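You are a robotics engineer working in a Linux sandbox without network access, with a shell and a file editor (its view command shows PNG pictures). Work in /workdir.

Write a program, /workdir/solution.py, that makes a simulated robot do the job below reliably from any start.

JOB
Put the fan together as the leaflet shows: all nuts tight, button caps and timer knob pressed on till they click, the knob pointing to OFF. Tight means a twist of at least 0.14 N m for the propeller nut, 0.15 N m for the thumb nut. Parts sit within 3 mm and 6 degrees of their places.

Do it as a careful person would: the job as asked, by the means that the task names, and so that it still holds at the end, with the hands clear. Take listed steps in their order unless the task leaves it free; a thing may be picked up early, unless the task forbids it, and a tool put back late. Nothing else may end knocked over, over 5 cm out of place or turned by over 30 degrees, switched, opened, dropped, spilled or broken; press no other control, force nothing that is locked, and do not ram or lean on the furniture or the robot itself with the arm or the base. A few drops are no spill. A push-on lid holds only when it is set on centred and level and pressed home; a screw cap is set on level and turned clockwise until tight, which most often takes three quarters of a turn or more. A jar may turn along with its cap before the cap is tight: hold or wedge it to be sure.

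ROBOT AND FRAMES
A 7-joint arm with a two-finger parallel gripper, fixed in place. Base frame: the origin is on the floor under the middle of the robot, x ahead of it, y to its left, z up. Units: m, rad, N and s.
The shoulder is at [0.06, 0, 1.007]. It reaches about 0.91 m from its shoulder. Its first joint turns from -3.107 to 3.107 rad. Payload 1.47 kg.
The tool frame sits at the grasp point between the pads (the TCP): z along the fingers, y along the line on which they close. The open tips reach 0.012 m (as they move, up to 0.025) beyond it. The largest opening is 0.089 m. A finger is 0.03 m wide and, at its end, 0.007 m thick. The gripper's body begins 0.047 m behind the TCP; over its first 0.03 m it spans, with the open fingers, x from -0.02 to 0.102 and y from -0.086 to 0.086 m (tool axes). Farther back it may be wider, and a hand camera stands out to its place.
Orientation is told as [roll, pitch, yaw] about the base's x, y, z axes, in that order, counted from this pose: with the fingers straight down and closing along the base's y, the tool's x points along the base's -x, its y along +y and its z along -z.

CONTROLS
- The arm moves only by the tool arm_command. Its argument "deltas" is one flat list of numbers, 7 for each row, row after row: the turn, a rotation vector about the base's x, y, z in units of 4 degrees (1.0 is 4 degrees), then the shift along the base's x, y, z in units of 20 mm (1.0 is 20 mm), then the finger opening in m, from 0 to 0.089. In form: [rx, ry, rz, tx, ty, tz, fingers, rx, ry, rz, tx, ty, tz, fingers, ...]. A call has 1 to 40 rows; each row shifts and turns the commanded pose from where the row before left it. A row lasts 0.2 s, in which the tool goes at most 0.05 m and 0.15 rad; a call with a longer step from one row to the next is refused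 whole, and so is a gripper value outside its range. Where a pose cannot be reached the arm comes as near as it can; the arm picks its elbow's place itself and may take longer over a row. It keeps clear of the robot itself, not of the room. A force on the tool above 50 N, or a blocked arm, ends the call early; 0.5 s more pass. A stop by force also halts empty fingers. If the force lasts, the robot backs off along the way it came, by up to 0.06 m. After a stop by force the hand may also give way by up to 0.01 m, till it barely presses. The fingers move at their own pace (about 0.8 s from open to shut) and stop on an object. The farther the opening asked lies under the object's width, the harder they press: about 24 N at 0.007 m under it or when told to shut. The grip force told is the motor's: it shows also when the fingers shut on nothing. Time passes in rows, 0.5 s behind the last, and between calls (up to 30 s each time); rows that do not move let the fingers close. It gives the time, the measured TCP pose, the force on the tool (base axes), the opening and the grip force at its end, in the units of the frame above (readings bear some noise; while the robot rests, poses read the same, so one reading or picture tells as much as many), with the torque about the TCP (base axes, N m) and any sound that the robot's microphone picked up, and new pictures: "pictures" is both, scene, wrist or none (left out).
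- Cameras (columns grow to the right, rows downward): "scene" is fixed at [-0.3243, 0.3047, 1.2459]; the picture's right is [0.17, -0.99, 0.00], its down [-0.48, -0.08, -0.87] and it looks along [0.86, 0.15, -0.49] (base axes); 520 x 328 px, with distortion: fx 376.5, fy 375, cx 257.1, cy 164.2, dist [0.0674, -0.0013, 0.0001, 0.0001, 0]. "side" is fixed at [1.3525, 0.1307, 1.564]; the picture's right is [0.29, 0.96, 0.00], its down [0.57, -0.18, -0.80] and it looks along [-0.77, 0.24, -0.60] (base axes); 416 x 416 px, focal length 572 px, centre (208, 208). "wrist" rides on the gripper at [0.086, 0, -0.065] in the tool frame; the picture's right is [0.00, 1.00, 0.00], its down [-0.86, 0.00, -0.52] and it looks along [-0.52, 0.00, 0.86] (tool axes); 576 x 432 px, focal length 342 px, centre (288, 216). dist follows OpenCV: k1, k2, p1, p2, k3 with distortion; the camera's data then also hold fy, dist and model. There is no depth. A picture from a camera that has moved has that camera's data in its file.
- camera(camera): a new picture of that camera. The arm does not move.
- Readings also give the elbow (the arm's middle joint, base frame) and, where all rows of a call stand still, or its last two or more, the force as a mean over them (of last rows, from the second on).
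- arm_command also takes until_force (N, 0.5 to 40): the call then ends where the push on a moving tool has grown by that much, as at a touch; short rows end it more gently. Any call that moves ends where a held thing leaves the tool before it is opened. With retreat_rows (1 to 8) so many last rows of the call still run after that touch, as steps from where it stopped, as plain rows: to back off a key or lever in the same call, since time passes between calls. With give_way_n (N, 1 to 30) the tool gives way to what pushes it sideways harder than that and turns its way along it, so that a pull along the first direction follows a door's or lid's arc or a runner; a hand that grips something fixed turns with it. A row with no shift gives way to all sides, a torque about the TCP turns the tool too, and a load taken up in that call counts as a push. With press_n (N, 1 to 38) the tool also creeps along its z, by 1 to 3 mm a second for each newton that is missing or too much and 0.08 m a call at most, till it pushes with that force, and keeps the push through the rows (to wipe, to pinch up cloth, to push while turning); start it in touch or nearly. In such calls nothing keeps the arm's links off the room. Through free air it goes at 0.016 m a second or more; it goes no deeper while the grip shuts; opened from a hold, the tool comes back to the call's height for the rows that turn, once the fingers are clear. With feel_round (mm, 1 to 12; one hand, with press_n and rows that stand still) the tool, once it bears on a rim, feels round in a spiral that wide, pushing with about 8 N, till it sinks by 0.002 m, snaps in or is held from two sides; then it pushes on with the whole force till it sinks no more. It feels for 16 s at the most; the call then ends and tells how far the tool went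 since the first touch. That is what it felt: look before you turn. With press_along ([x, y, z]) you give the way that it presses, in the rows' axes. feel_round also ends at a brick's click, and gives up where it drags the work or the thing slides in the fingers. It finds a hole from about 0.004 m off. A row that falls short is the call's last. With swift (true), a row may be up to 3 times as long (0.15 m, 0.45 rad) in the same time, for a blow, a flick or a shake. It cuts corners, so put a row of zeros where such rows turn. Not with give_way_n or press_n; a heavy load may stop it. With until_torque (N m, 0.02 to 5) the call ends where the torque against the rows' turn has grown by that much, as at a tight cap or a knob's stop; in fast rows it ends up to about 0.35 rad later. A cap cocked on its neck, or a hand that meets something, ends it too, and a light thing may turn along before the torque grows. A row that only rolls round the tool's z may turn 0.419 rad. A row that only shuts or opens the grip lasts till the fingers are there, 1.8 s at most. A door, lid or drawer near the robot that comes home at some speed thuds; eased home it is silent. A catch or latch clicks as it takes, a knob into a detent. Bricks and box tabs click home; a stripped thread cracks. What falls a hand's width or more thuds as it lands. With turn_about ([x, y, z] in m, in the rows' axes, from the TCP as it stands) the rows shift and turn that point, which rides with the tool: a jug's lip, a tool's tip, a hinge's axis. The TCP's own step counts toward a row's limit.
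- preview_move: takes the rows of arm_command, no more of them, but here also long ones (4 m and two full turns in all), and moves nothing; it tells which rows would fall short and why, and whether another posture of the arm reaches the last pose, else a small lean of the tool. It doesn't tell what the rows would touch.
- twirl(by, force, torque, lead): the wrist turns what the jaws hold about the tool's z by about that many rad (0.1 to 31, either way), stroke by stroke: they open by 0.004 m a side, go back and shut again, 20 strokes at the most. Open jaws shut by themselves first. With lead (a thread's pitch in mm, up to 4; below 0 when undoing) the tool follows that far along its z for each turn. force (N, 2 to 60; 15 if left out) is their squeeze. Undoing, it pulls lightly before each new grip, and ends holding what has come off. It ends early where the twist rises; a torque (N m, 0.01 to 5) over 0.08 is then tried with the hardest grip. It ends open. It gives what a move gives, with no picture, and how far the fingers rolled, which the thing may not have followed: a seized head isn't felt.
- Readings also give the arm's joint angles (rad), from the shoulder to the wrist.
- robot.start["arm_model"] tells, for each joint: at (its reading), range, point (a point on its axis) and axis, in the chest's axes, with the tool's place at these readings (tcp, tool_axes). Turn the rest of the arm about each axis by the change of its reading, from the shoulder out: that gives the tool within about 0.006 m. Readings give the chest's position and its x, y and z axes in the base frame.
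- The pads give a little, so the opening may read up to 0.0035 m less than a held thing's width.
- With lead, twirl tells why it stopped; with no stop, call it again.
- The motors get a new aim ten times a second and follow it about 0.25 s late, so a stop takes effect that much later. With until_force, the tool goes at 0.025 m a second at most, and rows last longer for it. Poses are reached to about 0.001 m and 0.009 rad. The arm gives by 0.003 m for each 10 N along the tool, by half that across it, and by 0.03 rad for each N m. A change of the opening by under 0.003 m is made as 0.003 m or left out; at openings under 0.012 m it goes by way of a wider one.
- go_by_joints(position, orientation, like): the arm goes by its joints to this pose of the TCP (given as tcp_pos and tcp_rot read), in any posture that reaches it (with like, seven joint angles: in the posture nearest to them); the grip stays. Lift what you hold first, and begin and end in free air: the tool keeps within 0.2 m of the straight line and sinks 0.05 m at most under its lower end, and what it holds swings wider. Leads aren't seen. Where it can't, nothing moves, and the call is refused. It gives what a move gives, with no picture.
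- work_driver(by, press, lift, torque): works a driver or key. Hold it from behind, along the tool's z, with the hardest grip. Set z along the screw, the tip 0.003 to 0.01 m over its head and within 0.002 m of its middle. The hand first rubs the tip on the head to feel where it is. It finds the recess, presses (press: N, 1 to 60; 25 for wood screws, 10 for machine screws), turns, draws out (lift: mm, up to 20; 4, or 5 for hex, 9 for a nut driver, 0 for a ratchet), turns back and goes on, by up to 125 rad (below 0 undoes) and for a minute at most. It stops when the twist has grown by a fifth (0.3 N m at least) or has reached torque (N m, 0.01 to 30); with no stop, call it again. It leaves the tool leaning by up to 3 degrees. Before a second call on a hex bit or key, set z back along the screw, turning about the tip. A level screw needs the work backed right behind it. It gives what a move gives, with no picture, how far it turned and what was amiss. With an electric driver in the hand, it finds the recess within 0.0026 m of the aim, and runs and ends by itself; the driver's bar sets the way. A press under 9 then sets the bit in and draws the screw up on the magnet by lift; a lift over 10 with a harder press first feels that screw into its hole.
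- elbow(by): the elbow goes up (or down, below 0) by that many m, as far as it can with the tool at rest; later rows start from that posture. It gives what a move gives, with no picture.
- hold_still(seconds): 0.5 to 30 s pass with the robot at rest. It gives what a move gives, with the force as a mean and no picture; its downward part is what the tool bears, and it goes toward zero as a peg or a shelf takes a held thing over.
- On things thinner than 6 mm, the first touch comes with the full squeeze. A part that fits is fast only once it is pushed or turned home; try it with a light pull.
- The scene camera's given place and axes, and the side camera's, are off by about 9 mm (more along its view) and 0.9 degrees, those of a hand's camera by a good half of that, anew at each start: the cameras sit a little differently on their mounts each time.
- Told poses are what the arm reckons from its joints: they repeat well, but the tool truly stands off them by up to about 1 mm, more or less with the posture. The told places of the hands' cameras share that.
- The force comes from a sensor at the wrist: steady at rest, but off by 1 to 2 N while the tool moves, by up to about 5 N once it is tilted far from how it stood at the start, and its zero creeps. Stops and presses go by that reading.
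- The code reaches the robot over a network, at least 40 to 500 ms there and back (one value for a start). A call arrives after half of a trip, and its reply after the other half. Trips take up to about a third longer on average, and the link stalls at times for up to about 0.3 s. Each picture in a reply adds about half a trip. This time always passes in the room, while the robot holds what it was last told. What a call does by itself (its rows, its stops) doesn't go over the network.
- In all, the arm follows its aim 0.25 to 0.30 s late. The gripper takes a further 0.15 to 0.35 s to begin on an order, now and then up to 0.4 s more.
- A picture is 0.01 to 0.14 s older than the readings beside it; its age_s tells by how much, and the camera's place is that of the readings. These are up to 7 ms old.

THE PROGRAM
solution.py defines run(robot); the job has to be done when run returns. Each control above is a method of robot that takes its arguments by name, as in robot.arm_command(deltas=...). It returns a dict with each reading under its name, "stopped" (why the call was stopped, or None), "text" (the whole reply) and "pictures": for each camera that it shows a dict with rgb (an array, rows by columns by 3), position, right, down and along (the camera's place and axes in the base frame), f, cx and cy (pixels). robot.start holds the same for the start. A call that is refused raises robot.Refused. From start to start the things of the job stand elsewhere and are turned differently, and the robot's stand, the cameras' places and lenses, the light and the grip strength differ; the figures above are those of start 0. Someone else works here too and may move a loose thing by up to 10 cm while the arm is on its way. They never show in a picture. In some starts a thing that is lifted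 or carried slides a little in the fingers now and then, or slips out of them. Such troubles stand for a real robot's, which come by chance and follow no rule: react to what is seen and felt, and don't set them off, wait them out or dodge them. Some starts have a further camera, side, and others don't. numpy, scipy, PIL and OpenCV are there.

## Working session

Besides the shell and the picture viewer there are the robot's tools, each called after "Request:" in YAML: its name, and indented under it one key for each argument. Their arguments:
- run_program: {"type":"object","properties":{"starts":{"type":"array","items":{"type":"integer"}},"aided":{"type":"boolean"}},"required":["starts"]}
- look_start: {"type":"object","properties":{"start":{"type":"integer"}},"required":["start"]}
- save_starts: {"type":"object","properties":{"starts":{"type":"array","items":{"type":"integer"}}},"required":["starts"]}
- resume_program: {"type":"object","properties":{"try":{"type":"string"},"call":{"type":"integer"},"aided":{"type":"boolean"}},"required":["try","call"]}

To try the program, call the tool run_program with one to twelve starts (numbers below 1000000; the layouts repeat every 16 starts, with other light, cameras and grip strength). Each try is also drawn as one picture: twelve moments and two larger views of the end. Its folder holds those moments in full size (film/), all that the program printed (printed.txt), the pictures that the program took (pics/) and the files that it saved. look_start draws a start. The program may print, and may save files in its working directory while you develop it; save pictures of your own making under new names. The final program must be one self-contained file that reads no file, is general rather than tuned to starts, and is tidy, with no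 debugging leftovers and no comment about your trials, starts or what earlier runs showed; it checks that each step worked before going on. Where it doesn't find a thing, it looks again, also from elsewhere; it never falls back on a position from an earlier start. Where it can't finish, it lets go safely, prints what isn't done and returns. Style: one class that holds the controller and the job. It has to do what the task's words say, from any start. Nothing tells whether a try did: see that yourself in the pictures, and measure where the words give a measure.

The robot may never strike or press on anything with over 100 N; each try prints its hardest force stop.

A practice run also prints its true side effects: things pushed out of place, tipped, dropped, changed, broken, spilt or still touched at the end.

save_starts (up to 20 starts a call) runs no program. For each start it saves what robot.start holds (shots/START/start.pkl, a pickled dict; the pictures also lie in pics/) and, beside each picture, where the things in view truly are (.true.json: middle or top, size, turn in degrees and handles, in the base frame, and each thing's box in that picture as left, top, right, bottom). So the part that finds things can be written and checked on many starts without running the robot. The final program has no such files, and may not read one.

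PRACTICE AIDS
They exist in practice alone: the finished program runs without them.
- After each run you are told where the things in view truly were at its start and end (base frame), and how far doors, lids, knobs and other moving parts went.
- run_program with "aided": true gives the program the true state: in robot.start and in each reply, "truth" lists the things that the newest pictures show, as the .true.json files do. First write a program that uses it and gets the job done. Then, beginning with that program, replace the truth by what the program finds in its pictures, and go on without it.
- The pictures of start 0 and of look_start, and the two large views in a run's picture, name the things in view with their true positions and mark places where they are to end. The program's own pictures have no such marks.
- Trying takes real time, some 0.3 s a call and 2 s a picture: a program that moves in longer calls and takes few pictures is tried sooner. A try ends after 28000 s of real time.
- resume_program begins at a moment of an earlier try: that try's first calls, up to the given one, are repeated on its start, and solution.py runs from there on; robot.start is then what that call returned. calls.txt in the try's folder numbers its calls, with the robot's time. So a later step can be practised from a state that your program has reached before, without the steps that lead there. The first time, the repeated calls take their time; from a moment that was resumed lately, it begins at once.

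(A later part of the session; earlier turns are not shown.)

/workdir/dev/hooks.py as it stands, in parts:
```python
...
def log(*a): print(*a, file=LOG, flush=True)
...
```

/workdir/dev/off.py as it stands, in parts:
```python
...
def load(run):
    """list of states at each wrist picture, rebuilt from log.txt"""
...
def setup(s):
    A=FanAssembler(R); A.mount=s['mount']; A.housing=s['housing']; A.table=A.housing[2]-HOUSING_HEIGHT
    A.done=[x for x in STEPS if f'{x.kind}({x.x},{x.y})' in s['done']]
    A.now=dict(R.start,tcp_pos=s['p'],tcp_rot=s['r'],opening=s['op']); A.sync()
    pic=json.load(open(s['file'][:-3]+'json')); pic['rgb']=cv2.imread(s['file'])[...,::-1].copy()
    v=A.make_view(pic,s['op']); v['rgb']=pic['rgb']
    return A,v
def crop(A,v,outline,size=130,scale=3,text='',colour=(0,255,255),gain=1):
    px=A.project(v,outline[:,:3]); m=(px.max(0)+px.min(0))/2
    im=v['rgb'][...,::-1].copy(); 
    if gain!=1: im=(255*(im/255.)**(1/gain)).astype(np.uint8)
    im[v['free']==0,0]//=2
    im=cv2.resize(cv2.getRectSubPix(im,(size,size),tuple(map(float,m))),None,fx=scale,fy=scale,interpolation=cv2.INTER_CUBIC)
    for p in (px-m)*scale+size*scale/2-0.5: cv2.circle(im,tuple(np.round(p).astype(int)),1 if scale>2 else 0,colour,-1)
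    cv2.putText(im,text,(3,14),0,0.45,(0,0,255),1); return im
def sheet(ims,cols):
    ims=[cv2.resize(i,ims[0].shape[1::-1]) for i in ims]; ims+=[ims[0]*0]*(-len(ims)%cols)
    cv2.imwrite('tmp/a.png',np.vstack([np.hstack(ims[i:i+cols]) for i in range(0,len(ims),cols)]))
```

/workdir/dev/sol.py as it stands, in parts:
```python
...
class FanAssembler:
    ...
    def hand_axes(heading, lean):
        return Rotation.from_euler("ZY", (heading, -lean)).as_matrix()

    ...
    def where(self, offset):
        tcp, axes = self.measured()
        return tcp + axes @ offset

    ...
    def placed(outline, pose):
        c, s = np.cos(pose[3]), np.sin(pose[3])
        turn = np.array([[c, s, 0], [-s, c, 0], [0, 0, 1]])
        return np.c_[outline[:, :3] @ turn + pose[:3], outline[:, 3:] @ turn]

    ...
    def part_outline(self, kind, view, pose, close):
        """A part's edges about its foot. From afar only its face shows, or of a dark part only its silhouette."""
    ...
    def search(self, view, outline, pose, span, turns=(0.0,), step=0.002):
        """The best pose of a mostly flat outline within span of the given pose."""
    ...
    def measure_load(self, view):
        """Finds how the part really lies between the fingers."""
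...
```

View /workdir/tmp/a.png

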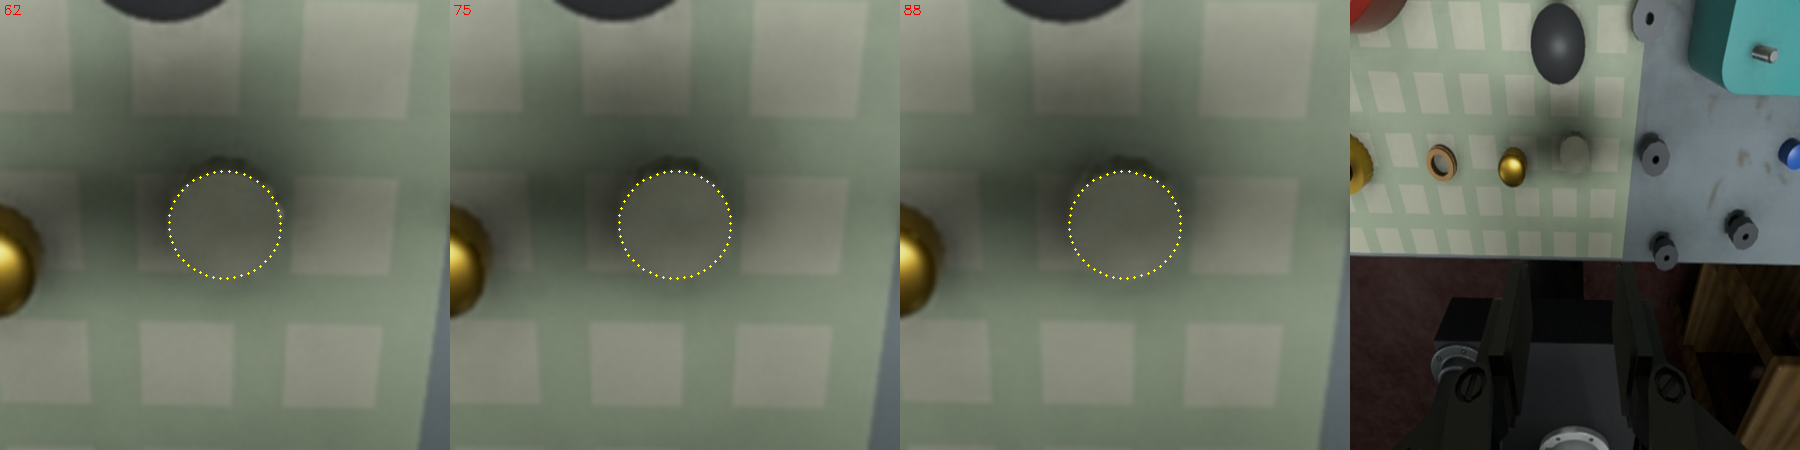

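```bash
cd /workdir && awk '/do_step \[.knob/{f=1} f' runs/050_start209/log.txt | cut -c1-260 | sed 's/ J \[[^]]*\]//' | head -40; grep -n "STOP\|!!" runs/050_start207/log.txt | cut -c1-200 | sed 's/ J \[[^]]*\]//' | grep -v "until_torque" | head -30; python dev/stat.py 050
```

```text
>> do_step ['knob(0.116,0.052)'] t 1164.9
<< plan_grasp  [0.9904, 0.44] 
  #427 1167.4 6  p [0.3946, 0.5111, 0.9188] r [0.0, 0.438, -2.148] F [0.3, 0.6, 0.3] T -0.06 op 0.0448 0.0  
  #428 picture
<< still_there [{'kind': 'knob', 'pose': [0.3968, 0.5134, 0.7408, -0.0], 'score': 3.7464}] True  shares [0.85, 0.23, 0.29, 1.0, 0.96]
<< plan_grasp  [0.9901, 0.44] 
  #429 1174.1 4 {'until_force': 4} p [0.395, 0.5112, 0.8107] r [0.0, 0.438, -2.157] F [0.5, 0.8, 0.2] T -0.07 op 0.0448 0.0  
<< descend  0.0013 
  #430 picture
<< seen_close [{'kind': 'knob', 'pose': [0.3972, 0.5134, 0.7408, -0.0], 'score': 3.7464}] True  shares [0.29, 1.0, 0.96, 0.9, 1.0]
  #431 1176.7 2 {'until_force': 4} p [0.3957, 0.5104, 0.7744] r [0.0, 0.438, -2.149] F [0.5, 0.9, 0.3] T -0.06 op 0.0448 0.0  
<< descend  0.0 
  #432 1178.3 2  p [0.396, 0.5104, 0.7737] r [0.0, 0.438, -2.149] F [0.5, 0.8, 0.3] T -0.05 op 0.0324 21.7  
  #433 1179.8 4  p [0.3959, 0.5103, 0.9179] r [0.0, 0.443, -2.15] F [0.5, 0.6, 0.0] T -0.05 op 0.0324 21.2  
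<< pick  None {'kind': 'knob', 'offset': [-0.0111, 0.0, -0.0311], 'lean': 0.44, 'turn': -0.9901}
  #434 1181.9 6  p [0.4024, 0.7104, 0.9184] r [-0.002, 0.445, -1.613] F [0.4, 0.7, 0.2] T -0.04 op 0.0324 21.8  
  #435 picture
<< measure_load  None {'kind': 'knob', 'offset': [-0.0092, -0.0006, -0.032], 'lean': 0.44, 'turn': -0.9901} foot [0.4032, 0.7158, 0.8856] yaw 30.9  shares [0.57, 0.49, 0.58, 0.17, 0.5]
<< track_housing  True [0.2856, 0.6633, 0.8063, -0.0094] mount   shares [0.58, 0.17, 0.5, 0.81, 0.81]
  #436 1185.3 3 {'until_force': 4} p [0.4015, 0.7093, 0.8649] r [0.003, 0.436, -1.621] F [0.4, 0.7, 0.4] T -0.03 op 0.0324 21.0  
<< descend  -0.0003 
  #437 1187.0 2 {'until_force': 4} p [0.4011, 0.7091, 0.8566] r [0.002, 0.45, -1.614] F [1.2, 1.1, 0.2] T -0.01 op 0.0324 21.3 STOP stopped in row 2: the force on the tool changed by as much a 
<< descend  0.0144 
  #438 1190.1 12 {'press_n': 8} p [0.4014, 0.7096, 0.8511] r [0.001, 0.445, -1.616] F [1.0, -0.7, 8.0] T -0.03 op 0.0324 21.8  
  #439 1196.0 12 {'press_n': 10, 'feel_round': 4} p [0.4016, 0.7112, 0.8512] r [-0.002, 0.431, -1.618] F [0.5, 0.0, 2.8] T -0.03 op 0.0324 21.6 STOP stopped in row 12: it sank and bears again, or is held from  the 
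  #440 1197.2 2  p [0.4017, 0.7116, 0.918] r [-0.002, 0.431, -1.618] F [0.2, 0.9, -0.1] T -0.05 op 0.0236 0.0 STOP stopped in row 2: the held thing left the tool; the commande 
  #441 1199.1 6  p [0.3938, 0.5088, 0.9181] r [0.004, 0.441, -2.15] F [0.2, 1.0, 0.2] T -0.08 op 0.0236 0.1  heard: thud
  #442 1205.9 5 {'until_force': 4} p [0.3937, 0.5094, 0.7718] r [0.003, 0.442, -2.148] F [0.3, 0.8, 0.5] T -0.06 op 0.0236 0.1  
<< descend  0.0001 
  #443 1207.6 2  p [0.3936, 0.5094, 0.7719] r [0.003, 0.442, -2.148] F [0.2, 0.8, 0.6] T -0.07 op 0.0448 0.1  
>> inspect ['knob(0.116,0.052)'] t 1207.6
  #444 1209.2 4  p [0.3937, 0.5089, 0.9147] r [0.0, 0.44, -2.15] F [0.3, 0.7, 0.0] T -0.06 op 0.0448 0.1  
  #445 1211.3 7  p [0.3028, 0.7169, 0.9172] r [0.002, 0.541, -2.016] F [0.3, 1.1, -0.1] T -0.08 op 0.0448 0.1  
  #446 picture
<< track_housing  True [0.2855, 0.6626, 0.8063, -0.0077] mount   shares [0.5, 0.81, 0.81, 0.88, 0.88]
<< height_on_place  None  shares [0.88, 0.11, 0.22, 0.14, 0.14]
  #447 1213.9 7  p [0.325, 0.6527, 0.9174] r [0.0, 0.548, -1.318] F [0.1, 1.0, 0.3] T -0.03 op 0.0448 0.1  
  #448 picture
<< track_housing  True [0.2854, 0.6625, 0.8063, -0.0086] mount   shares [0.22, 0.14, 0.14, 0.76, 0.76]
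<< height_on_place  None  shares [0.76, 0.07, 0.14, 0.16, 0.11]
54:  #38 63.4 3 {'until_force': 4} p [0.3346, 0.6137, 0.8226] r [-0.003, 0.004, -1.993] F [0.1, 0.1, 0.0] T -0.01 op 0.0215 24.5 STOP stopped in row 3: the 
216:  #128 254.2 2 {'until_force': 4} p [0.3292, 0.6069, 0.8482] r [-0.005, 0.676, -2.26] F [0.3, -0.2, -0.7] T 0.0 op 0.0395 23.9 STOP stopped in row 2:
248:  #143 281.3 2 {'until_force': 4} p [0.2647, 0.5423, 0.8531] r [0.002, 0.005, 0.474] F [-0.3, -3.2, -0.5] T -0.01 op 0.0248 24.4 STOP stopped in row 2:
251:  #145 288.7 12 {'press_n': 10, 'feel_round': 4} p [0.2646, 0.5414, 0.8485] r [0.014, -0.012, 0.477] F [0.6, 1.1, -0.3] T -0.01 op 0.0248 24.3 STOP st
321:  #185 403.4 2 {'until_force': 4} p [0.4058, 0.6813, 0.853] r [0.002, 0.361, -1.234] F [0.9, 0.2, 0.8] T 0.02 op 0.0245 25.1 STOP stopped in row 2: t
430:  #260 655.1 2 {'until_force': 4} p [0.4069, 0.5416, 0.849] r [0.002, 0.002, 0.26] F [2.7, 2.6, 0.3] T -0.03 op 0.0245 24.0 STOP stopped in row 2: th
505:  #302 775.1 2 {'until_force': 4} p [0.2644, 0.6815, 0.851] r [-0.003, 0.094, -0.664] F [0.0, 0.2, 0.6] T -0.03 op 0.0232 21.5 STOP stopped in row 2:
602:  #362 991.1 2 {'until_force': 4} p [0.4507, 0.5438, 0.8391] r [-0.002, 0.004, -2.398] F [0.3, 0.3, 0.3] T -0.05 op 0.0187 25.1 STOP stopped in row 2: 
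650:  #385 1031.3 2 {'until_force': 4} p [0.4501, 0.5781, 0.8372] r [0.0, -0.002, -1.862] F [0.2, -0.7, 0.0] T -0.02 op 0.0187 22.8 STOP stopped in row 2
684:  #402 1061.3 2 {'until_force': 4} p [0.4493, 0.6125, 0.8403] r [0.0, 0.096, -1.936] F [0.7, -0.7, 0.7] T -0.03 op 0.0187 22.6 STOP stopped in row 2: 
718:  #419 1090.4 2 {'until_force': 4} p [0.4495, 0.6609, 0.8418] r [-0.002, 0.363, -1.602] F [1.2, 0.1, 0.0] T -0.04 op 0.0325 22.1 STOP stopped in row 2:
754:  #442 1125.7 3 {'until_force': 4} p [0.4529, 0.6676, 0.8561] r [0.0, 0.361, -2.1] F [0.4, -0.5, 0.8] T -0.03 op 0.0 22.1 STOP stopped in row 3: the 
050_start200 unseen 3 feel  | 
050_start201 unseen 2 feel  | 
050_start202 unseen 3 feel  | 
050_start203 unseen 2 feel  | 
050_start204 unseen 0 feel thumb n:6 | 
050_start205 unseen 2 feel  | 
050_start206 unseen 2 feel thumb n:3 | 
050_start207 unseen 0 feel thumb n:4 | 
050_start208 unseen 3 feel spacer:10 propell:8 | 
050_start209 unseen 1 feel knob:6 | 
050_start210 unseen 36 feel  | 
050_start211 unseen 0 feel propell:3 | 
```

View /workdir/runs/050_start209/film.png

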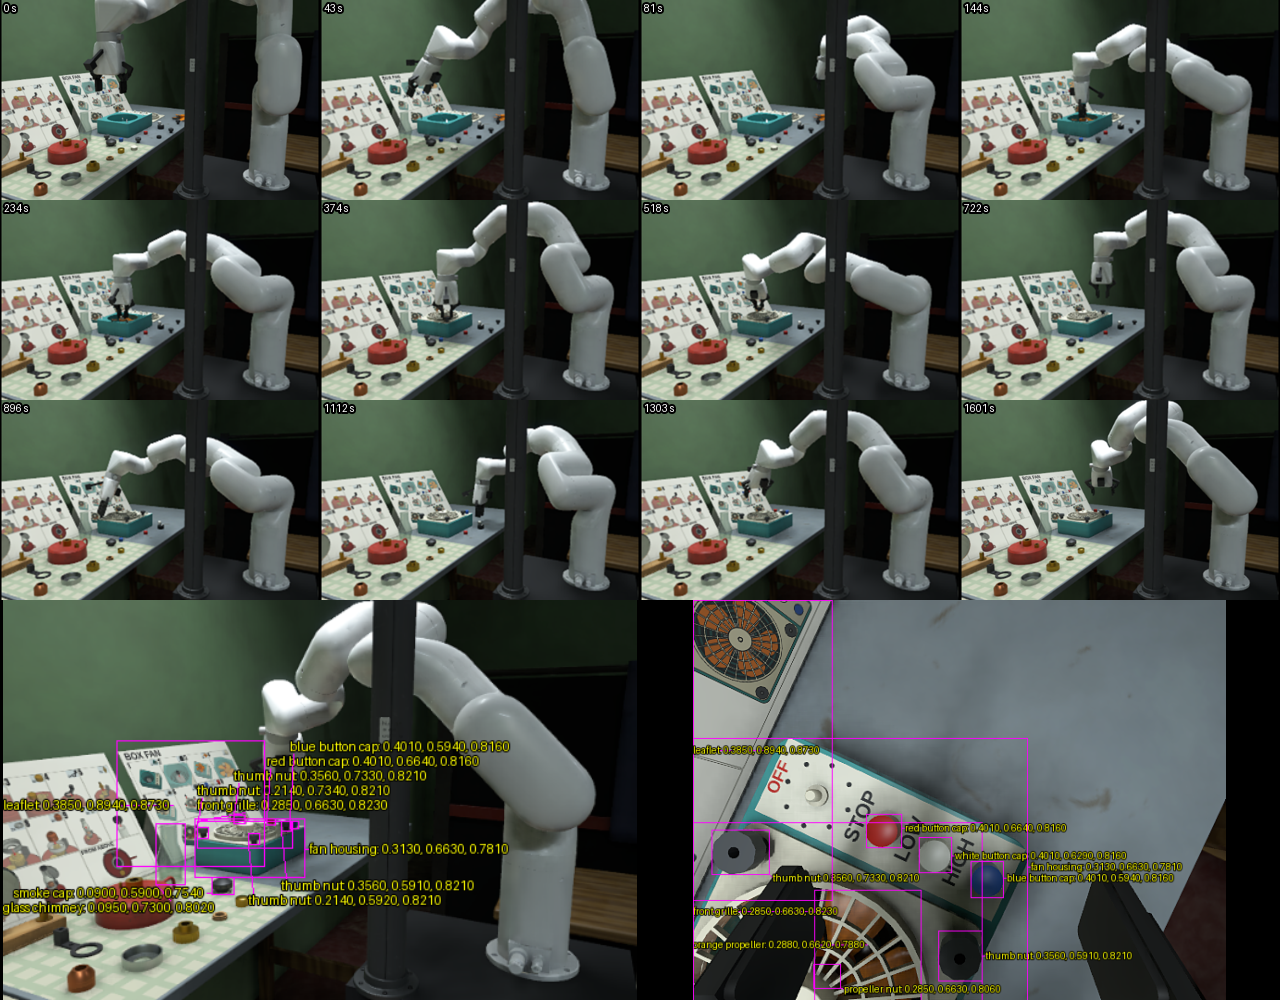

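```bash
cd /workdir && cat > tmp/q.py <<'E'
exec(open('dev/off.py').read())
ims=[]
for run,n in (('runs/050_start209',435),):
    S=load(run); A,v=setup(S[n]); L=S[n]['load']; foot=A.where(np.array(L['offset'])); pose=np.r_[foot,0]
    ims.append(crop(A,v,A.placed(A.part_outline('knob',v,pose,True),pose),220,2,'planned',gain=1.6))
    foot=A.where(np.array([-0.0092, -0.0006, -0.032])); pose=np.r_[foot,0]
    ims.append(crop(A,v,A.placed(A.part_outline('knob',v,pose,True),pose),220,2,'fitted',gain=1.6))
for run in ('runs/050_start200','runs/050_start207'):
    S=load(run); n=[n for n in S if S[n]['next'].startswith('<< measure_load')][-1]; A,v=setup(S[n]); L=S[n]['load']; foot=A.where(np.array(L['offset'])); pose=np.r_[foot,0]
    ims.append(crop(A,v,A.placed(A.part_outline('knob',v,pose,True),pose),220,2,run[-3:],gain=1.6))
sheet(ims,4)
E
python tmp/q.py; python - <<'E'
import glob,re,collections,numpy as np
D=collections.defaultdict(list)
for d in glob.glob('/workdir/runs/0[35][59]_start*')+glob.glob('/workdir/runs/050_start*'):
    for l in open(d+'/log.txt'):
        m=re.search(r"<< measure_load.*'kind': '(.*?)'.*shares (\[.*\])",l)
        if m: D[m[1]].append(max(eval(m[2])))
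for k,v in D.items(): print(k,len(v),sorted(v)[:12],np.median(v))
E
```

```text
spacer 36 [0.7, 0.7, 0.73, 0.73, 0.74, 0.76, 0.77, 0.78, 0.8, 0.81, 0.81, 0.82] 0.86
propeller 36 [0.9, 0.91, 0.91, 0.96, 0.98, 0.98, 0.98, 0.98, 0.98, 0.98, 0.98, 0.98] 1.0
propeller nut 35 [0.88, 0.88, 0.9, 0.9, 0.9, 0.91, 0.92, 0.92, 0.93, 0.93, 0.93, 0.93] 0.95
grille 35 [0.7, 0.75, 0.75, 0.75, 0.76, 0.76, 0.77, 0.78, 0.78, 0.81, 0.81, 0.81] 0.84
thumb nut 139 [0.51, 0.56, 0.57, 0.57, 0.6, 0.61, 0.63, 0.65, 0.65, 0.67, 0.67, 0.68] 0.82
blue cap 31 [0.69, 0.69, 0.82, 0.85, 0.88, 0.89, 0.91, 0.91, 0.94, 0.97, 0.97, 1.0] 1.0
white cap 32 [0.62, 0.77, 0.77, 0.8, 0.82, 0.82, 0.83, 0.84, 0.86, 0.86, 0.88, 0.88] 0.91
red cap 31 [0.62, 0.91, 0.91, 0.92, 0.94, 0.97, 0.97, 0.97, 0.97, 0.97, 0.97, 0.97] 1.0
knob 30 [0.58, 0.71, 0.76, 0.78, 0.8, 0.8, 0.83, 0.85, 0.85, 0.87, 0.88, 0.89] 0.91
```

View /workdir/tmp/a.png

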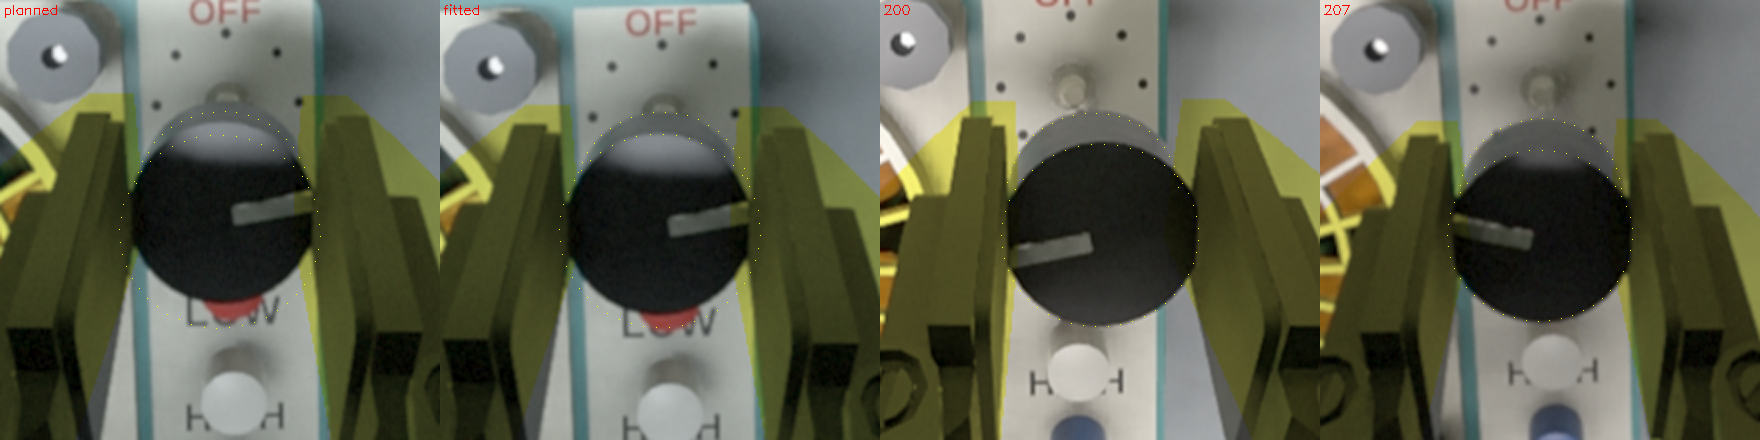

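```bash
cd /workdir && ls runs | cut -d_ -f1 | uniq -c | tr '\n' ' '; echo; python dev/stat.py 02[0-9] 03[0-8] 2>&1 | grep "| ." | cut -c1-260 | head -50
```

```text
      1 002       1 003       1 004       1 005       1 006       1 007       1 008       1 009       1 010       1 011       1 012       1 013       1 014       1 015       1 016       1 017       1 018       1 019       1 020       1 021       1 022       1 023       4 024      12 025       2 026       4 027       4 028       8 029       6 030       1 031       8 032       6 033       2 034      12 035       1 036       1 037       2 038      12 039       1 040       1 041       1 042       1 043       1 044       1 045       1 046       1 047       1 048       1 049      12 050 
```

```bash
cd /workdir && grep -c "measure_load.*TRUTH" runs/*/log.txt | grep -v ":0" | tr '\n' ' ' | cut -c1-1500; echo; for r in 025 027 028 029 030 032 035 038; do python dev/stat.py $r 2>&1 | grep "| ." | cut -c1-300; done
```

```text
runs/026_start16/log.txt:1 runs/026_start17/log.txt:1 runs/027_start16/log.txt:3 runs/027_start17/log.txt:3 runs/027_start18/log.txt:3 runs/027_start24/log.txt:3 runs/028_start16/log.txt:12 runs/028_start17/log.txt:4 runs/028_start18/log.txt:12 runs/028_start24/log.txt:6 runs/029_start33/log.txt:8 runs/029_start35/log.txt:13 runs/029_start36/log.txt:12 runs/029_start37/log.txt:13 runs/029_start39/log.txt:13 runs/029_start40/log.txt:12 runs/029_start43/log.txt:7 runs/029_start47/log.txt:13 runs/030_start33/log.txt:1 runs/030_start36/log.txt:1 runs/030_start37/log.txt:1 runs/030_start40/log.txt:1 runs/030_start44/log.txt:1 runs/030_start47/log.txt:1 runs/032_start33/log.txt:8 runs/032_start43/log.txt:12 runs/032_start49/log.txt:2 runs/032_start50/log.txt:12 runs/032_start52/log.txt:12 runs/032_start54/log.txt:12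 runs/032_start56/log.txt:12 runs/032_start63/log.txt:13 runs/035_start64/log.txt:12 runs/035_start65/log.txt:12 runs/035_start67/log.txt:13 runs/035_start69/log.txt:12 runs/035_start71/log.txt:12 runs/035_start72/log.txt:13 runs/035_start73/log.txt:5 runs/035_start74/log.txt:12 runs/035_start75/log.txt:12 runs/035_start76/log.txt:12 runs/035_start77/log.txt:12 runs/035_start78/log.txt:5 runs/038_start73/log.txt:13 runs/038_start78/log.txt:13 

027_start16 unseen 4 feel propell:8 | propeller nut d[2.6, 0.2, 0.1] z-0.6 xy5.5 tilt0
027_start18 unseen 0 feel  | propeller nut d[3.2, -0.6, 0.0] z0.0 xy5.7 tilt0
027_start24 unseen 0 feel propell:10 | propeller nut d[3.5, -0.4, 0.0] z-0.4 xy6.0 tilt0
028_start16 unseen 2 feel propell:9 thumb n:3 thumb n:4 thumb n:5 | thumb nut d[-1.8, 0.1, 0.0] z1.0 xy2.1 tilt1
028_start18 unseen 0 feel thumb n:7 | thumb nut d[-1.9, 0.3, 0.0] z2.9 xy3.0 tilt0
029_start33 unseen 2 feel spacer:9 thumb n:17 thumb n:18 | thumb nut d[0.7, -0.1, -0.4] z-75.2 xy1.0 tilt0
029_start37 unseen 0 feel spacer:6 thumb n:6 thumb n:18 | thumb nut d[-1.3, -0.4, 0.0] z0.0 xy1.8 tilt2
029_start47 unseen 2 feel spacer:10 thumb n:3 thumb n:4 | thumb nut d[-2.5, 0.3, 0.0] z2.6 xy2.8 tilt1
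032_start49 unseen 1 feel propell:4 | propeller d[0.5, 1.4, -0.4] z-8.0 xy3.0 tilt4
032_start52 unseen 0 feel white c:4 | thumb nut d[-1.8, -1.1, 0.0] z2.5 xy2.2 tilt0; white cap d[-2.9, 0.7, 0.0] z0.2 xy0.8 tilt7
032_start54 unseen 0 feel  | white cap d[1.3, 0.2, 0.0] z0.1 xy0.5 tilt6
032_start63 unseen 0 feel knob:7 | knob d[1.3, -0.0, -0.5] z-2.8 xy2.2 tilt1
035_start65 unseen 2 feel  | propeller nut d[-2.5, -0.4, 0.1] z0.1 xy1.0 tilt0
035_start71 unseen 0 feel  | white cap d[1.9, -0.4, 0.0] z-2.0 xy2.8 tilt1
035_start72 unseen 2 feel  | thumb nut d[0.8, 0.7, -0.3] z-1.0 xy1.8 tilt2
035_start74 unseen 1 feel propell:3 thumb n:3 | thumb nut d[-1.0, 0.2, 0.2] z1.6 xy1.7 tilt1
035_start75 unseen 0 feel  | thumb nut d[-1.8, 0.5, 0.1] z1.2 xy2.1 tilt0
038_start73 unseen 0 feel  | propeller nut d[-1.9, -0.7, 0.0] z0.3 xy1.4 tilt0
```

```bash
cd /workdir && cat > dev/t15.py <<'E'
exec(open('dev/off.py').read())
import collections
def cases():
    out=[]
    for run in sorted(glob.glob('runs/02[89]_*')+glob.glob('runs/03[258]_*')+glob.glob('runs/039_*')+glob.glob('runs/05[0-9]_*')):
        S=load(run); dz=0; last=None
        for l in open(run+'/log.txt'):
            if l.startswith('<< calibrate'): dz=eval(re.search(r'(\[.*?\])',l)[1])[2]-0.8055
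        for n,s in S.items():
            if not s['next'].startswith(('<< measure_load','!! measure_load')) or s['load'] is last: continue
            last=s['load']
            m=re.search(r"TRUTH (\[.*?\]) z (\S+) yaw \S+ tilt (\S+)",s['next'])
            out.append((run,n,s,np.r_[eval(m[1]),float(m[2])+dz] if m else None))
    return out
def fit(A,v,L,zs,lz):
    kind,foot,frame=L['kind'],A.where(np.array(L['offset'])),A.hand_axes(A.heading,0)
    pose=np.r_[foot,A.heading+L['turn']]; outline=A.part_outline(kind,v,pose,close=True); tilt=A.lean-L['lean']
    def model(values):
        turn = frame @ A.hand_axes(0, tilt + values[3]) @ A.hand_axes(L["turn"] + values[4], 0)
        return np.c_[outline[:, :3] @ turn.T + foot + frame @ values[:3], outline[:, 3:] @ turn.T]
    leeway = (0.002, 0.001, 0.002, 0.03, 0.03) if kind == "grille" else (0.002, 0.001, lz, 1e-5, 1e-5)
    fits=[A.fit(v,model,(x,0,z,0,0),leeway,(6,4,2.5,2),0.4) for x in (0,-0.003,0.003,-0.006,0.006) for z in zs]
    val,sh=max(fits,key=lambda r:r[1]-10*np.linalg.norm(r[0][:3]))
    return val[:3],sh,foot+frame@val[:3],foot,frame
if __name__=='__main__':
    Rr=[]
    for run,n,s,T in cases():
        A,v=setup(s); L=s['load']
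        a=fit(A,v,L,(0,),1e-4); b=fit(A,v,L,(0,-0.004,0.004),0.004)
        Rr.append(dict(run=run,n=n,kind=L['kind'],a=a,b=b,T=T))
    pickle.dump(Rr,open('tmp/loads.pkl','wb'))
E
time python dev/t15.py; cat > tmp/q.py <<'E'
import pickle,numpy as np,collections
np.set_printoptions(precision=1,suppress=True,linewidth=200)
R=pickle.load(open('tmp/loads.pkl','rb')); K=collections.defaultdict(list)
for r in R: K[r['kind']].append(r)
for k,L in K.items():
    z=np.array([r['b'][0][2] for r in L])*1000; TT=[r for r in L if r['T'] is not None and abs(r['T'][2]-r['a'][3][2])<0.03]
    ea=np.array([(r['a'][2]-r['T'])@r['a'][4] for r in TT])*1000; eb=np.array([(r['b'][2]-r['T'])@r['a'][4] for r in TT])*1000
    print(k,len(L),'free z: median %.1f'%np.median(z),'p5,p95',np.percentile(z,[5,95]),'| err fixed',np.median(ea,0),ea.std(0),'free',np.median(eb,0),eb.std(0))
print()
for r in R:
    t=None if r['T'] is None else (r['T']-r['a'][3])@r['a'][4]*1000
    if abs(r['b'][0][2])>0.002 or (t is not None and abs(t[2])>1.9): print(r['run'][5:],r['n'],r['kind'],'fixed',r['a'][0]*1000,'%.2f'%r['a'][1],'free',r['b'][0]*1000,'%.2f'%r['b'][1],'true',t)
E
python tmp/q.py
```

```text
spacer 58 free z: median 0.0 p5,p95 [-0.6  0.5] | err fixed [ 0.1 -0.  -0.2] [0.7 0.7 0.4] free [-0.  -0.  -0.2] [0.7 0.7 0.5]
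propeller 58 free z: median -0.4 p5,p95 [-1.2  0.2] | err fixed [-1.3  0.4  0.4] [1.6 1.8 1.4] free [-1.6  0.4  0.1] [1.6 1.8 1.2]
propeller nut 56 free z: median -0.3 p5,p95 [-0.7  0.7] | err fixed [ 0.2 -0.4  0.1] [0.8 0.4 0.3] free [-0.  -0.4 -0.1] [0.8 0.4 0.5]
grille 58 free z: median -0.6 p5,p95 [-1.3  0. ] | err fixed [-0.1  0.1 -0.1] [0.6 0.7 0.4] free [-0.1  0.1 -0.1] [0.6 0.7 0.4]
thumb nut 216 free z: median -0.1 p5,p95 [-0.9  1.1] | err fixed [ 0.1 -0.2 -0. ] [0.8 0.6 0.6] free [ 0.  -0.2 -0.2] [0.7 0.6 0.6]
blue cap 47 free z: median 0.2 p5,p95 [-0.4  0.9] | err fixed [-0.2 -0.1  0.1] [0.8 0.6 0.5] free [ 0.  -0.1  0.1] [0.8 0.7 0.5]
white cap 47 free z: median 0.3 p5,p95 [-0.6  1.4] | err fixed [-0.1  0.  -0. ] [0.8 0.7 0.5] free [0.2 0.  0.4] [1.6 0.7 1.6]
red cap 47 free z: median -0.0 p5,p95 [-0.6  1.1] | err fixed [-0.2 -0.2 -0.2] [0.7 0.7 0.4] free [-0.1 -0.2 -0.1] [0.5 0.7 0.5]
knob 47 free z: median 0.5 p5,p95 [-0.5  1.1] | err fixed [ 0.5 -0.1 -0.2] [0.8 0.6 0.7] free [ 0.7 -0.1  0.2] [0.7 0.6 0.4]

028_start18 222 thumb nut fixed [-0.8 -0.3  0. ] 0.64 free [ 1.  -0.2  2.1] 0.79 true [ 0.9 -0.5  2.9]
029_start33 247 thumb nut fixed [ 0.8 -0.1 -0. ] 0.68 free [ 0.4 -0.1 -1.1] 0.68 true [ -0.1   0.1 -75.1]
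032_start33 121 grille fixed [ 0.6 -0.1 -2.2] 0.30 free [ 0.2  0.2 -3.8] 0.35 true None
032_start49 84 propeller fixed [ 0.7  1.4 -0. ] 0.81 free [ 0.5  1.5 -1.2] 0.85 true [ 1.8 -1.4 -8. ]
032_start52 286 thumb nut fixed [-1.9 -1.1  0. ] 0.65 free [-0.2 -1.3  2.1] 0.88 true [-0.2  0.4  2.5]
032_start54 323 white cap fixed [ 1.3  0.2 -0. ] 0.54 free [ 5.4 -0.1  4.6] 0.70 true [1.7 0.6 0.1]
032_start63 404 knob fixed [ 1.4 -0.1 -0. ] 0.65 free [ 0.6 -0.1 -2.6] 0.98 true [-0.8 -0.2 -2.8]
035_start71 346 white cap fixed [ 1.9 -0.4  0. ] 0.62 free [ 6.  -0.3  4.8] 0.73 true [-1.  -0.6 -1.9]
039_start102 116 grille fixed [-2.6  1.   0.4] 0.47 free [-0.2 -0.  -5.4] 0.85 true None
039_start102 361 red cap fixed [-2.5  0.4  0. ] 0.60 free [-0.1  0.3  2.7] 0.97 true None
050_start209 435 knob fixed [ 2.  -0.6 -0. ] 0.58 free [ 0.5 -0.2 -7.3] 0.98 true None
real	2m34.978s
user	2m30.067s
sys	0m2.737s
```

```bash
cd /workdir && cat > tmp/q.py <<'E'
exec(open('dev/t15.py').read().split("if __name__")[0])
ims=[]
for run,n in (('runs/032_start54',323),('runs/035_start71',346)):
    s=load(run)[n]; A,v=setup(s); L=s['load']; foot=A.where(np.array(L['offset'])); frame=A.hand_axes(A.heading,0)
    for d in ((0,0,0),(5.7,0,4.7),(0,0,-2)):
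        pose=np.r_[foot+frame@np.array(d)/1000,0]
        ims.append(crop(A,v,A.placed(A.part_outline('white cap',v,pose,True),pose),140,4,str(d)))
sheet(ims,3)
E
python tmp/q.py
```

```text
(no output)
```

View /workdir/tmp/a.png

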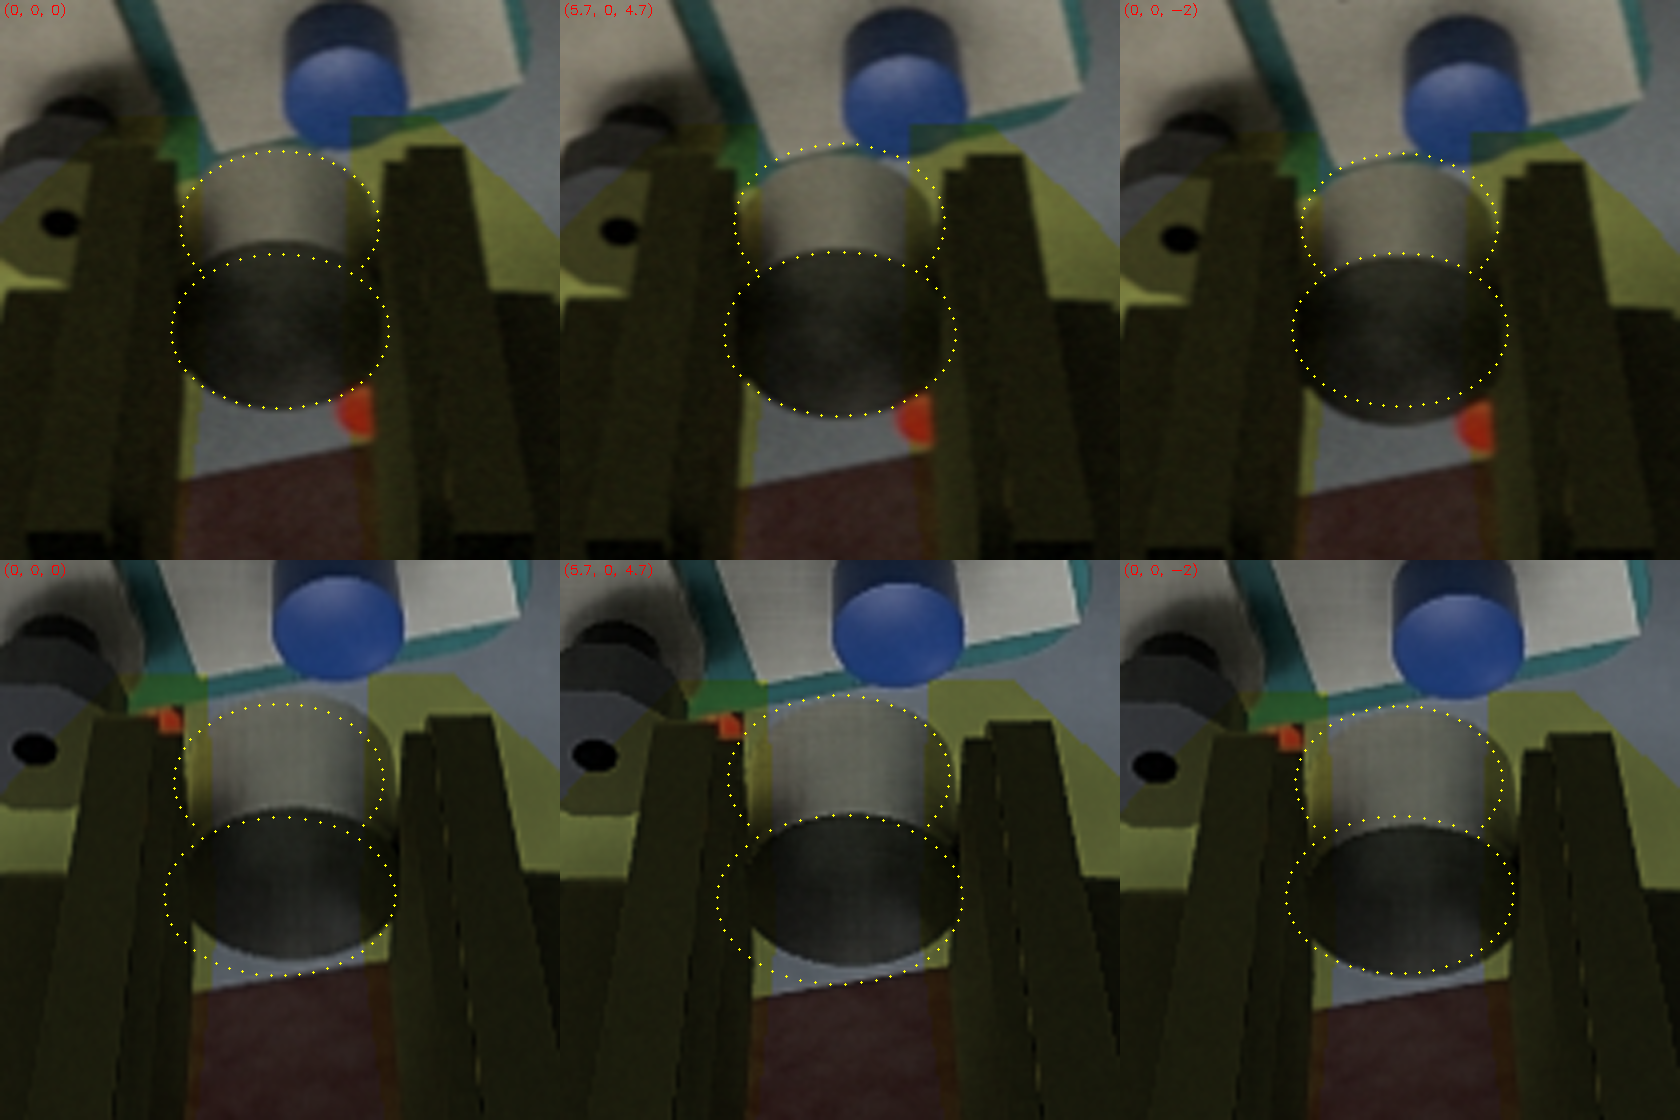

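```bash
cd /workdir && cat > dev/t16.py <<'E'
exec(open('dev/t15.py').read().split("if __name__")[0])
def fits(A,v,L,lz,lt,reaches):
    kind,foot,frame=L['kind'],A.where(np.array(L['offset'])),A.hand_axes(A.heading,0)
    pose=np.r_[foot,A.heading+L['turn']]; outline=A.part_outline(kind,v,pose,close=True); tilt=A.lean-L['lean']
    def model(values):
        turn = frame @ A.hand_axes(0, tilt + values[3]) @ A.hand_axes(L["turn"] + values[4], 0)
        return np.c_[outline[:, :3] @ turn.T + foot + frame @ values[:3], outline[:, 3:] @ turn.T]
    leeway = (0.002, 0.001, lz, 0.03, 0.03) if kind == "grille" else (0.002, 0.001, lz, lt, 1e-5)
    return [A.fit(v,model,(x,0,z,0,0),leeway,reaches,0.4) for x in (0,-0.003,0.003) for z in (0,-0.003,0.003,-0.006)],foot,frame
Rr=[]; part=int(sys.argv[1])
for run,n,s,T in cases()[part::2]:
    A,v=setup(s); L=s['load']; m=re.search(r'tilt (\d+)',s['next']); r=dict(run=run,n=n,kind=L['kind'],T=T,tilt=m and int(m[1]))
    for name,args in dict(z=(0.002,1e-5,(6,4,2.5,2)),zt=(0.002,0.04,(6,4,2.5,2)),z4=(0.002,1e-5,(4,2.5,2))).items(): r[name],r['foot'],r['frame']=fits(A,v,L,*args)
    Rr.append(r)
pickle.dump(Rr,open(f'tmp/loads{part}.pkl','wb'))
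E
(OMP_NUM_THREADS=1 python dev/t16.py 0 & OMP_NUM_THREADS=1 python dev/t16.py 1; wait); cat > tmp/q.py <<'E'
import pickle,numpy as np,collections
np.set_printoptions(precision=1,suppress=True,linewidth=200)
R=pickle.load(open('tmp/loads0.pkl','rb'))+pickle.load(open('tmp/loads1.pkl','rb'))
def best(r,name,p): return max(r[name],key=lambda f:f[1]-p*np.linalg.norm(f[0][:3]))
for name in ('z','z4','zt'):
  for p in (10,25):
    E=[];bad=[]
    for r in R:
        if r['T'] is None or r['kind']=='propeller' or abs(r['T'][2]-r['foot'][2])>0.03: continue
        v,s=best(r,name,p); e=(v[:3]-(r['T']-r['foot'])@r['frame'])*1000; E.append(np.r_[e,np.degrees(v[3])])
        if np.abs(e).max()>2.3: bad.append((r['run'][5:],r['kind'],e.round(1).tolist(),round(float(s),2)))
    print(name,p,np.mean(E,0),np.std(E,0).round(2).tolist(),bad)
for r in R:
    v,s=best(r,'zt',25); v2,s2=best(r,'z4',25)
    if (r['tilt'] or 0)>1 or abs(v[3])>0.05 or abs(v2[2])>0.002 or s2<0.6: print(r['run'][5:],r['n'],r['kind'],'tilt',r['tilt'],'zt',v[:3]*1000,'%.1f %.2f'%(np.degrees(v[3]),s),'z4',v2[:3]*1000,'%.2f'%s2)
E
python tmp/q.py
```

```text
z 10 [ 0.  -0.2 -0.  -0. ] [0.77, 0.65, 0.6, 0.09] [('032_start54', 'white cap', [-4.2, -0.4, -4.3], 0.63)]
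z 25 [ 0.1 -0.2 -0.  -0. ] [0.72, 0.65, 0.53, 0.09] [('032_start54', 'white cap', [-2.5, -0.6, -2.5], 0.6)]
z4 10 [ 0.  -0.2 -0.1 -0. ] [0.81, 0.65, 0.62, 0.09] [('029_start40', 'red cap', [-2.8, -0.4, -2.3], 0.95), ('032_start54', 'white cap', [-5.3, -0.5, -5.6], 0.66)]
z4 25 [ 0.1 -0.2 -0.  -0. ] [0.75, 0.64, 0.53, 0.09] [('032_start54', 'white cap', [-2.5, -0.5, -2.5], 0.6)]
zt 10 [ 0.1 -0.2 -0.   0.1] [0.75, 0.65, 0.61, 0.68] [('029_start33', 'thumb nut', [1.0, -0.4, 2.9], 0.86), ('032_start52', 'white cap', [2.4, 0.6, 2.0], 0.81), ('032_start54', 'white cap', [1.9, -0.5, 3.2], 0.91)]
zt 25 [ 0.1 -0.2  0.   0.1] [0.73, 0.65, 0.54, 0.7] [('032_start52', 'white cap', [2.4, 0.6, 2.0], 0.81)]
035_start65 307 thumb nut tilt 0 zt [-1.3 -1.1 -0.1] -1.0 0.48 z4 [-0.7 -1.   0.3] 0.51
035_start71 346 white cap tilt 1 zt [-1.1 -1.  -2.5] 0.8 0.83 z4 [-2.1 -1.  -3.2] 0.71
035_start72 183 thumb nut tilt 2 zt [1.  0.7 0.4] -0.1 0.82 z4 [1.2 0.7 0.7] 0.82
039_start102 116 grille tilt None zt [-0.2 -0.  -5.4] -1.0 0.87 z4 [-0.2 -0.  -5.4] 0.87
039_start102 361 red cap tilt None zt [-0.1  0.3  2.7] -0.1 0.97 z4 [-0.4  0.4  2.4] 0.94
029_start37 216 thumb nut tilt 2 zt [-0.9 -0.4  0.6] -0.4 0.76 z4 [-0.6 -0.4  0.8] 0.77
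032_start33 121 grille tilt None zt [ 0.6 -0.1 -2.2] 0.5 0.30 z4 [ 0.2  0.2 -3.7] 0.35
032_start49 84 propeller tilt 4 zt [ 0.9  1.4 -0.6] 0.9 0.85 z4 [ 0.3  1.5 -2.2] 0.90
032_start52 286 thumb nut tilt 0 zt [-0.2 -1.3  2.1] -0.5 0.87 z4 [-0.1 -1.3  2.1] 0.89
032_start52 350 white cap tilt 7 zt [-0.4  0.5  2.2] 7.1 0.81 z4 [-2.8  0.7  0.2] 0.62
032_start54 323 white cap tilt 6 zt [1.4 0.1 1.5] -3.9 0.85 z4 [-0.7  0.  -2.4] 0.60
032_start63 404 knob tilt 1 zt [ 0.9 -0.1 -2.3] 1.1 0.98 z4 [ 0.8 -0.1 -2.3] 0.98
039_start102 35 spacer tilt None zt [-0.9  0.1  2.1] -0.0 0.93 z4 [-0.9  0.1  2.2] 0.93
039_start97 375 blue cap tilt None zt [ 0.6  0.5 -0.1] -4.6 1.00 z4 [ 0.4  0.6 -0.7] 0.69
050_start207 300 thumb nut tilt None zt [ 0.3  0.1 -0.3] 0.3 0.58 z4 [-0.5  0.1 -1.2] 0.59
050_start209 435 knob tilt None zt [ 0.6 -0.3 -7.1] 0.2 0.98 z4 [ 0.4 -0.2 -7.3] 0.98
```

```bash
cd /workdir && cat > tmp/q.py <<'E'
import pickle,numpy as np,collections,glob,json
np.set_printoptions(precision=1,suppress=True,linewidth=200)
R=pickle.load(open('tmp/loads0.pkl','rb'))+pickle.load(open('tmp/loads1.pkl','rb'))
def best(r,name,p): return max(r[name],key=lambda f:f[1]-p*np.linalg.norm(f[0][:3]))
K=collections.defaultdict(list)
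for r in R: v,s=best(r,'zt',25); K[r['kind']].append((np.degrees(v[3]),v[2]*1000,s))
for k,v in K.items(): v=np.array(v); print(k,'tilt',np.percentile(v[:,0],[0,5,50,95,100]),'z',np.percentile(v[:,1],[0,5,50,95,100]),'share',np.sort(v[:,2])[:5].round(2).tolist())
for f in glob.glob('shots/15/pics/*.true.json'):
    d=json.load(open(f)); d=d if isinstance(d,list) else d.get('things',d)
    print([(t['centre'],t['yaw']) for t in d if t['name']=='leaflet'])
E
python tmp/q.py
```

```text
spacer tilt [-0.3 -0.1  0.5  1.2  1.4] z [-1.  -0.5 -0.   0.6  2.1] share [0.67, 0.69, 0.7, 0.72, 0.73]
propeller nut tilt [-0.8 -0.6  0.   0.7  1.2] z [-1.  -0.9 -0.2  0.8  1.1] share [0.87, 0.88, 0.88, 0.88, 0.88]
thumb nut tilt [-1.7 -0.7 -0.3  0.3  0.9] z [-2.  -0.8 -0.   1.2  2.1] share [0.48, 0.56, 0.58, 0.62, 0.62]
white cap tilt [-3.9  0.1  0.8  1.8  7.1] z [-2.5 -0.9  0.4  1.7  2.6] share [0.8, 0.81, 0.81, 0.83, 0.83]
knob tilt [-0.7 -0.4  0.1  0.8  1.3] z [-7.1 -0.6  0.6  1.   1.9] share [0.74, 0.8, 0.82, 0.83, 0.83]
propeller tilt [-0.8 -0.2  0.3  1.2  1.5] z [-1.7 -0.6 -0.2  0.4  1.5] share [0.85, 0.87, 0.91, 0.91, 0.92]
grille tilt [-1.  -0.6 -0.1  0.3  0.5] z [-5.4 -1.3 -0.6  0.   0.3] share [0.3, 0.73, 0.75, 0.75, 0.75]
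blue cap tilt [-4.6  0.   0.6  1.1  1.4] z [-0.9 -0.4  0.1  0.8  1.2] share [0.85, 0.85, 0.88, 0.91, 0.91]
red cap tilt [-0.1  0.   0.6  1.1  1.3] z [-0.6 -0.3  0.   0.7  2.7] share [0.92, 0.94, 0.94, 0.94, 0.95]
[]
[]
[]
```

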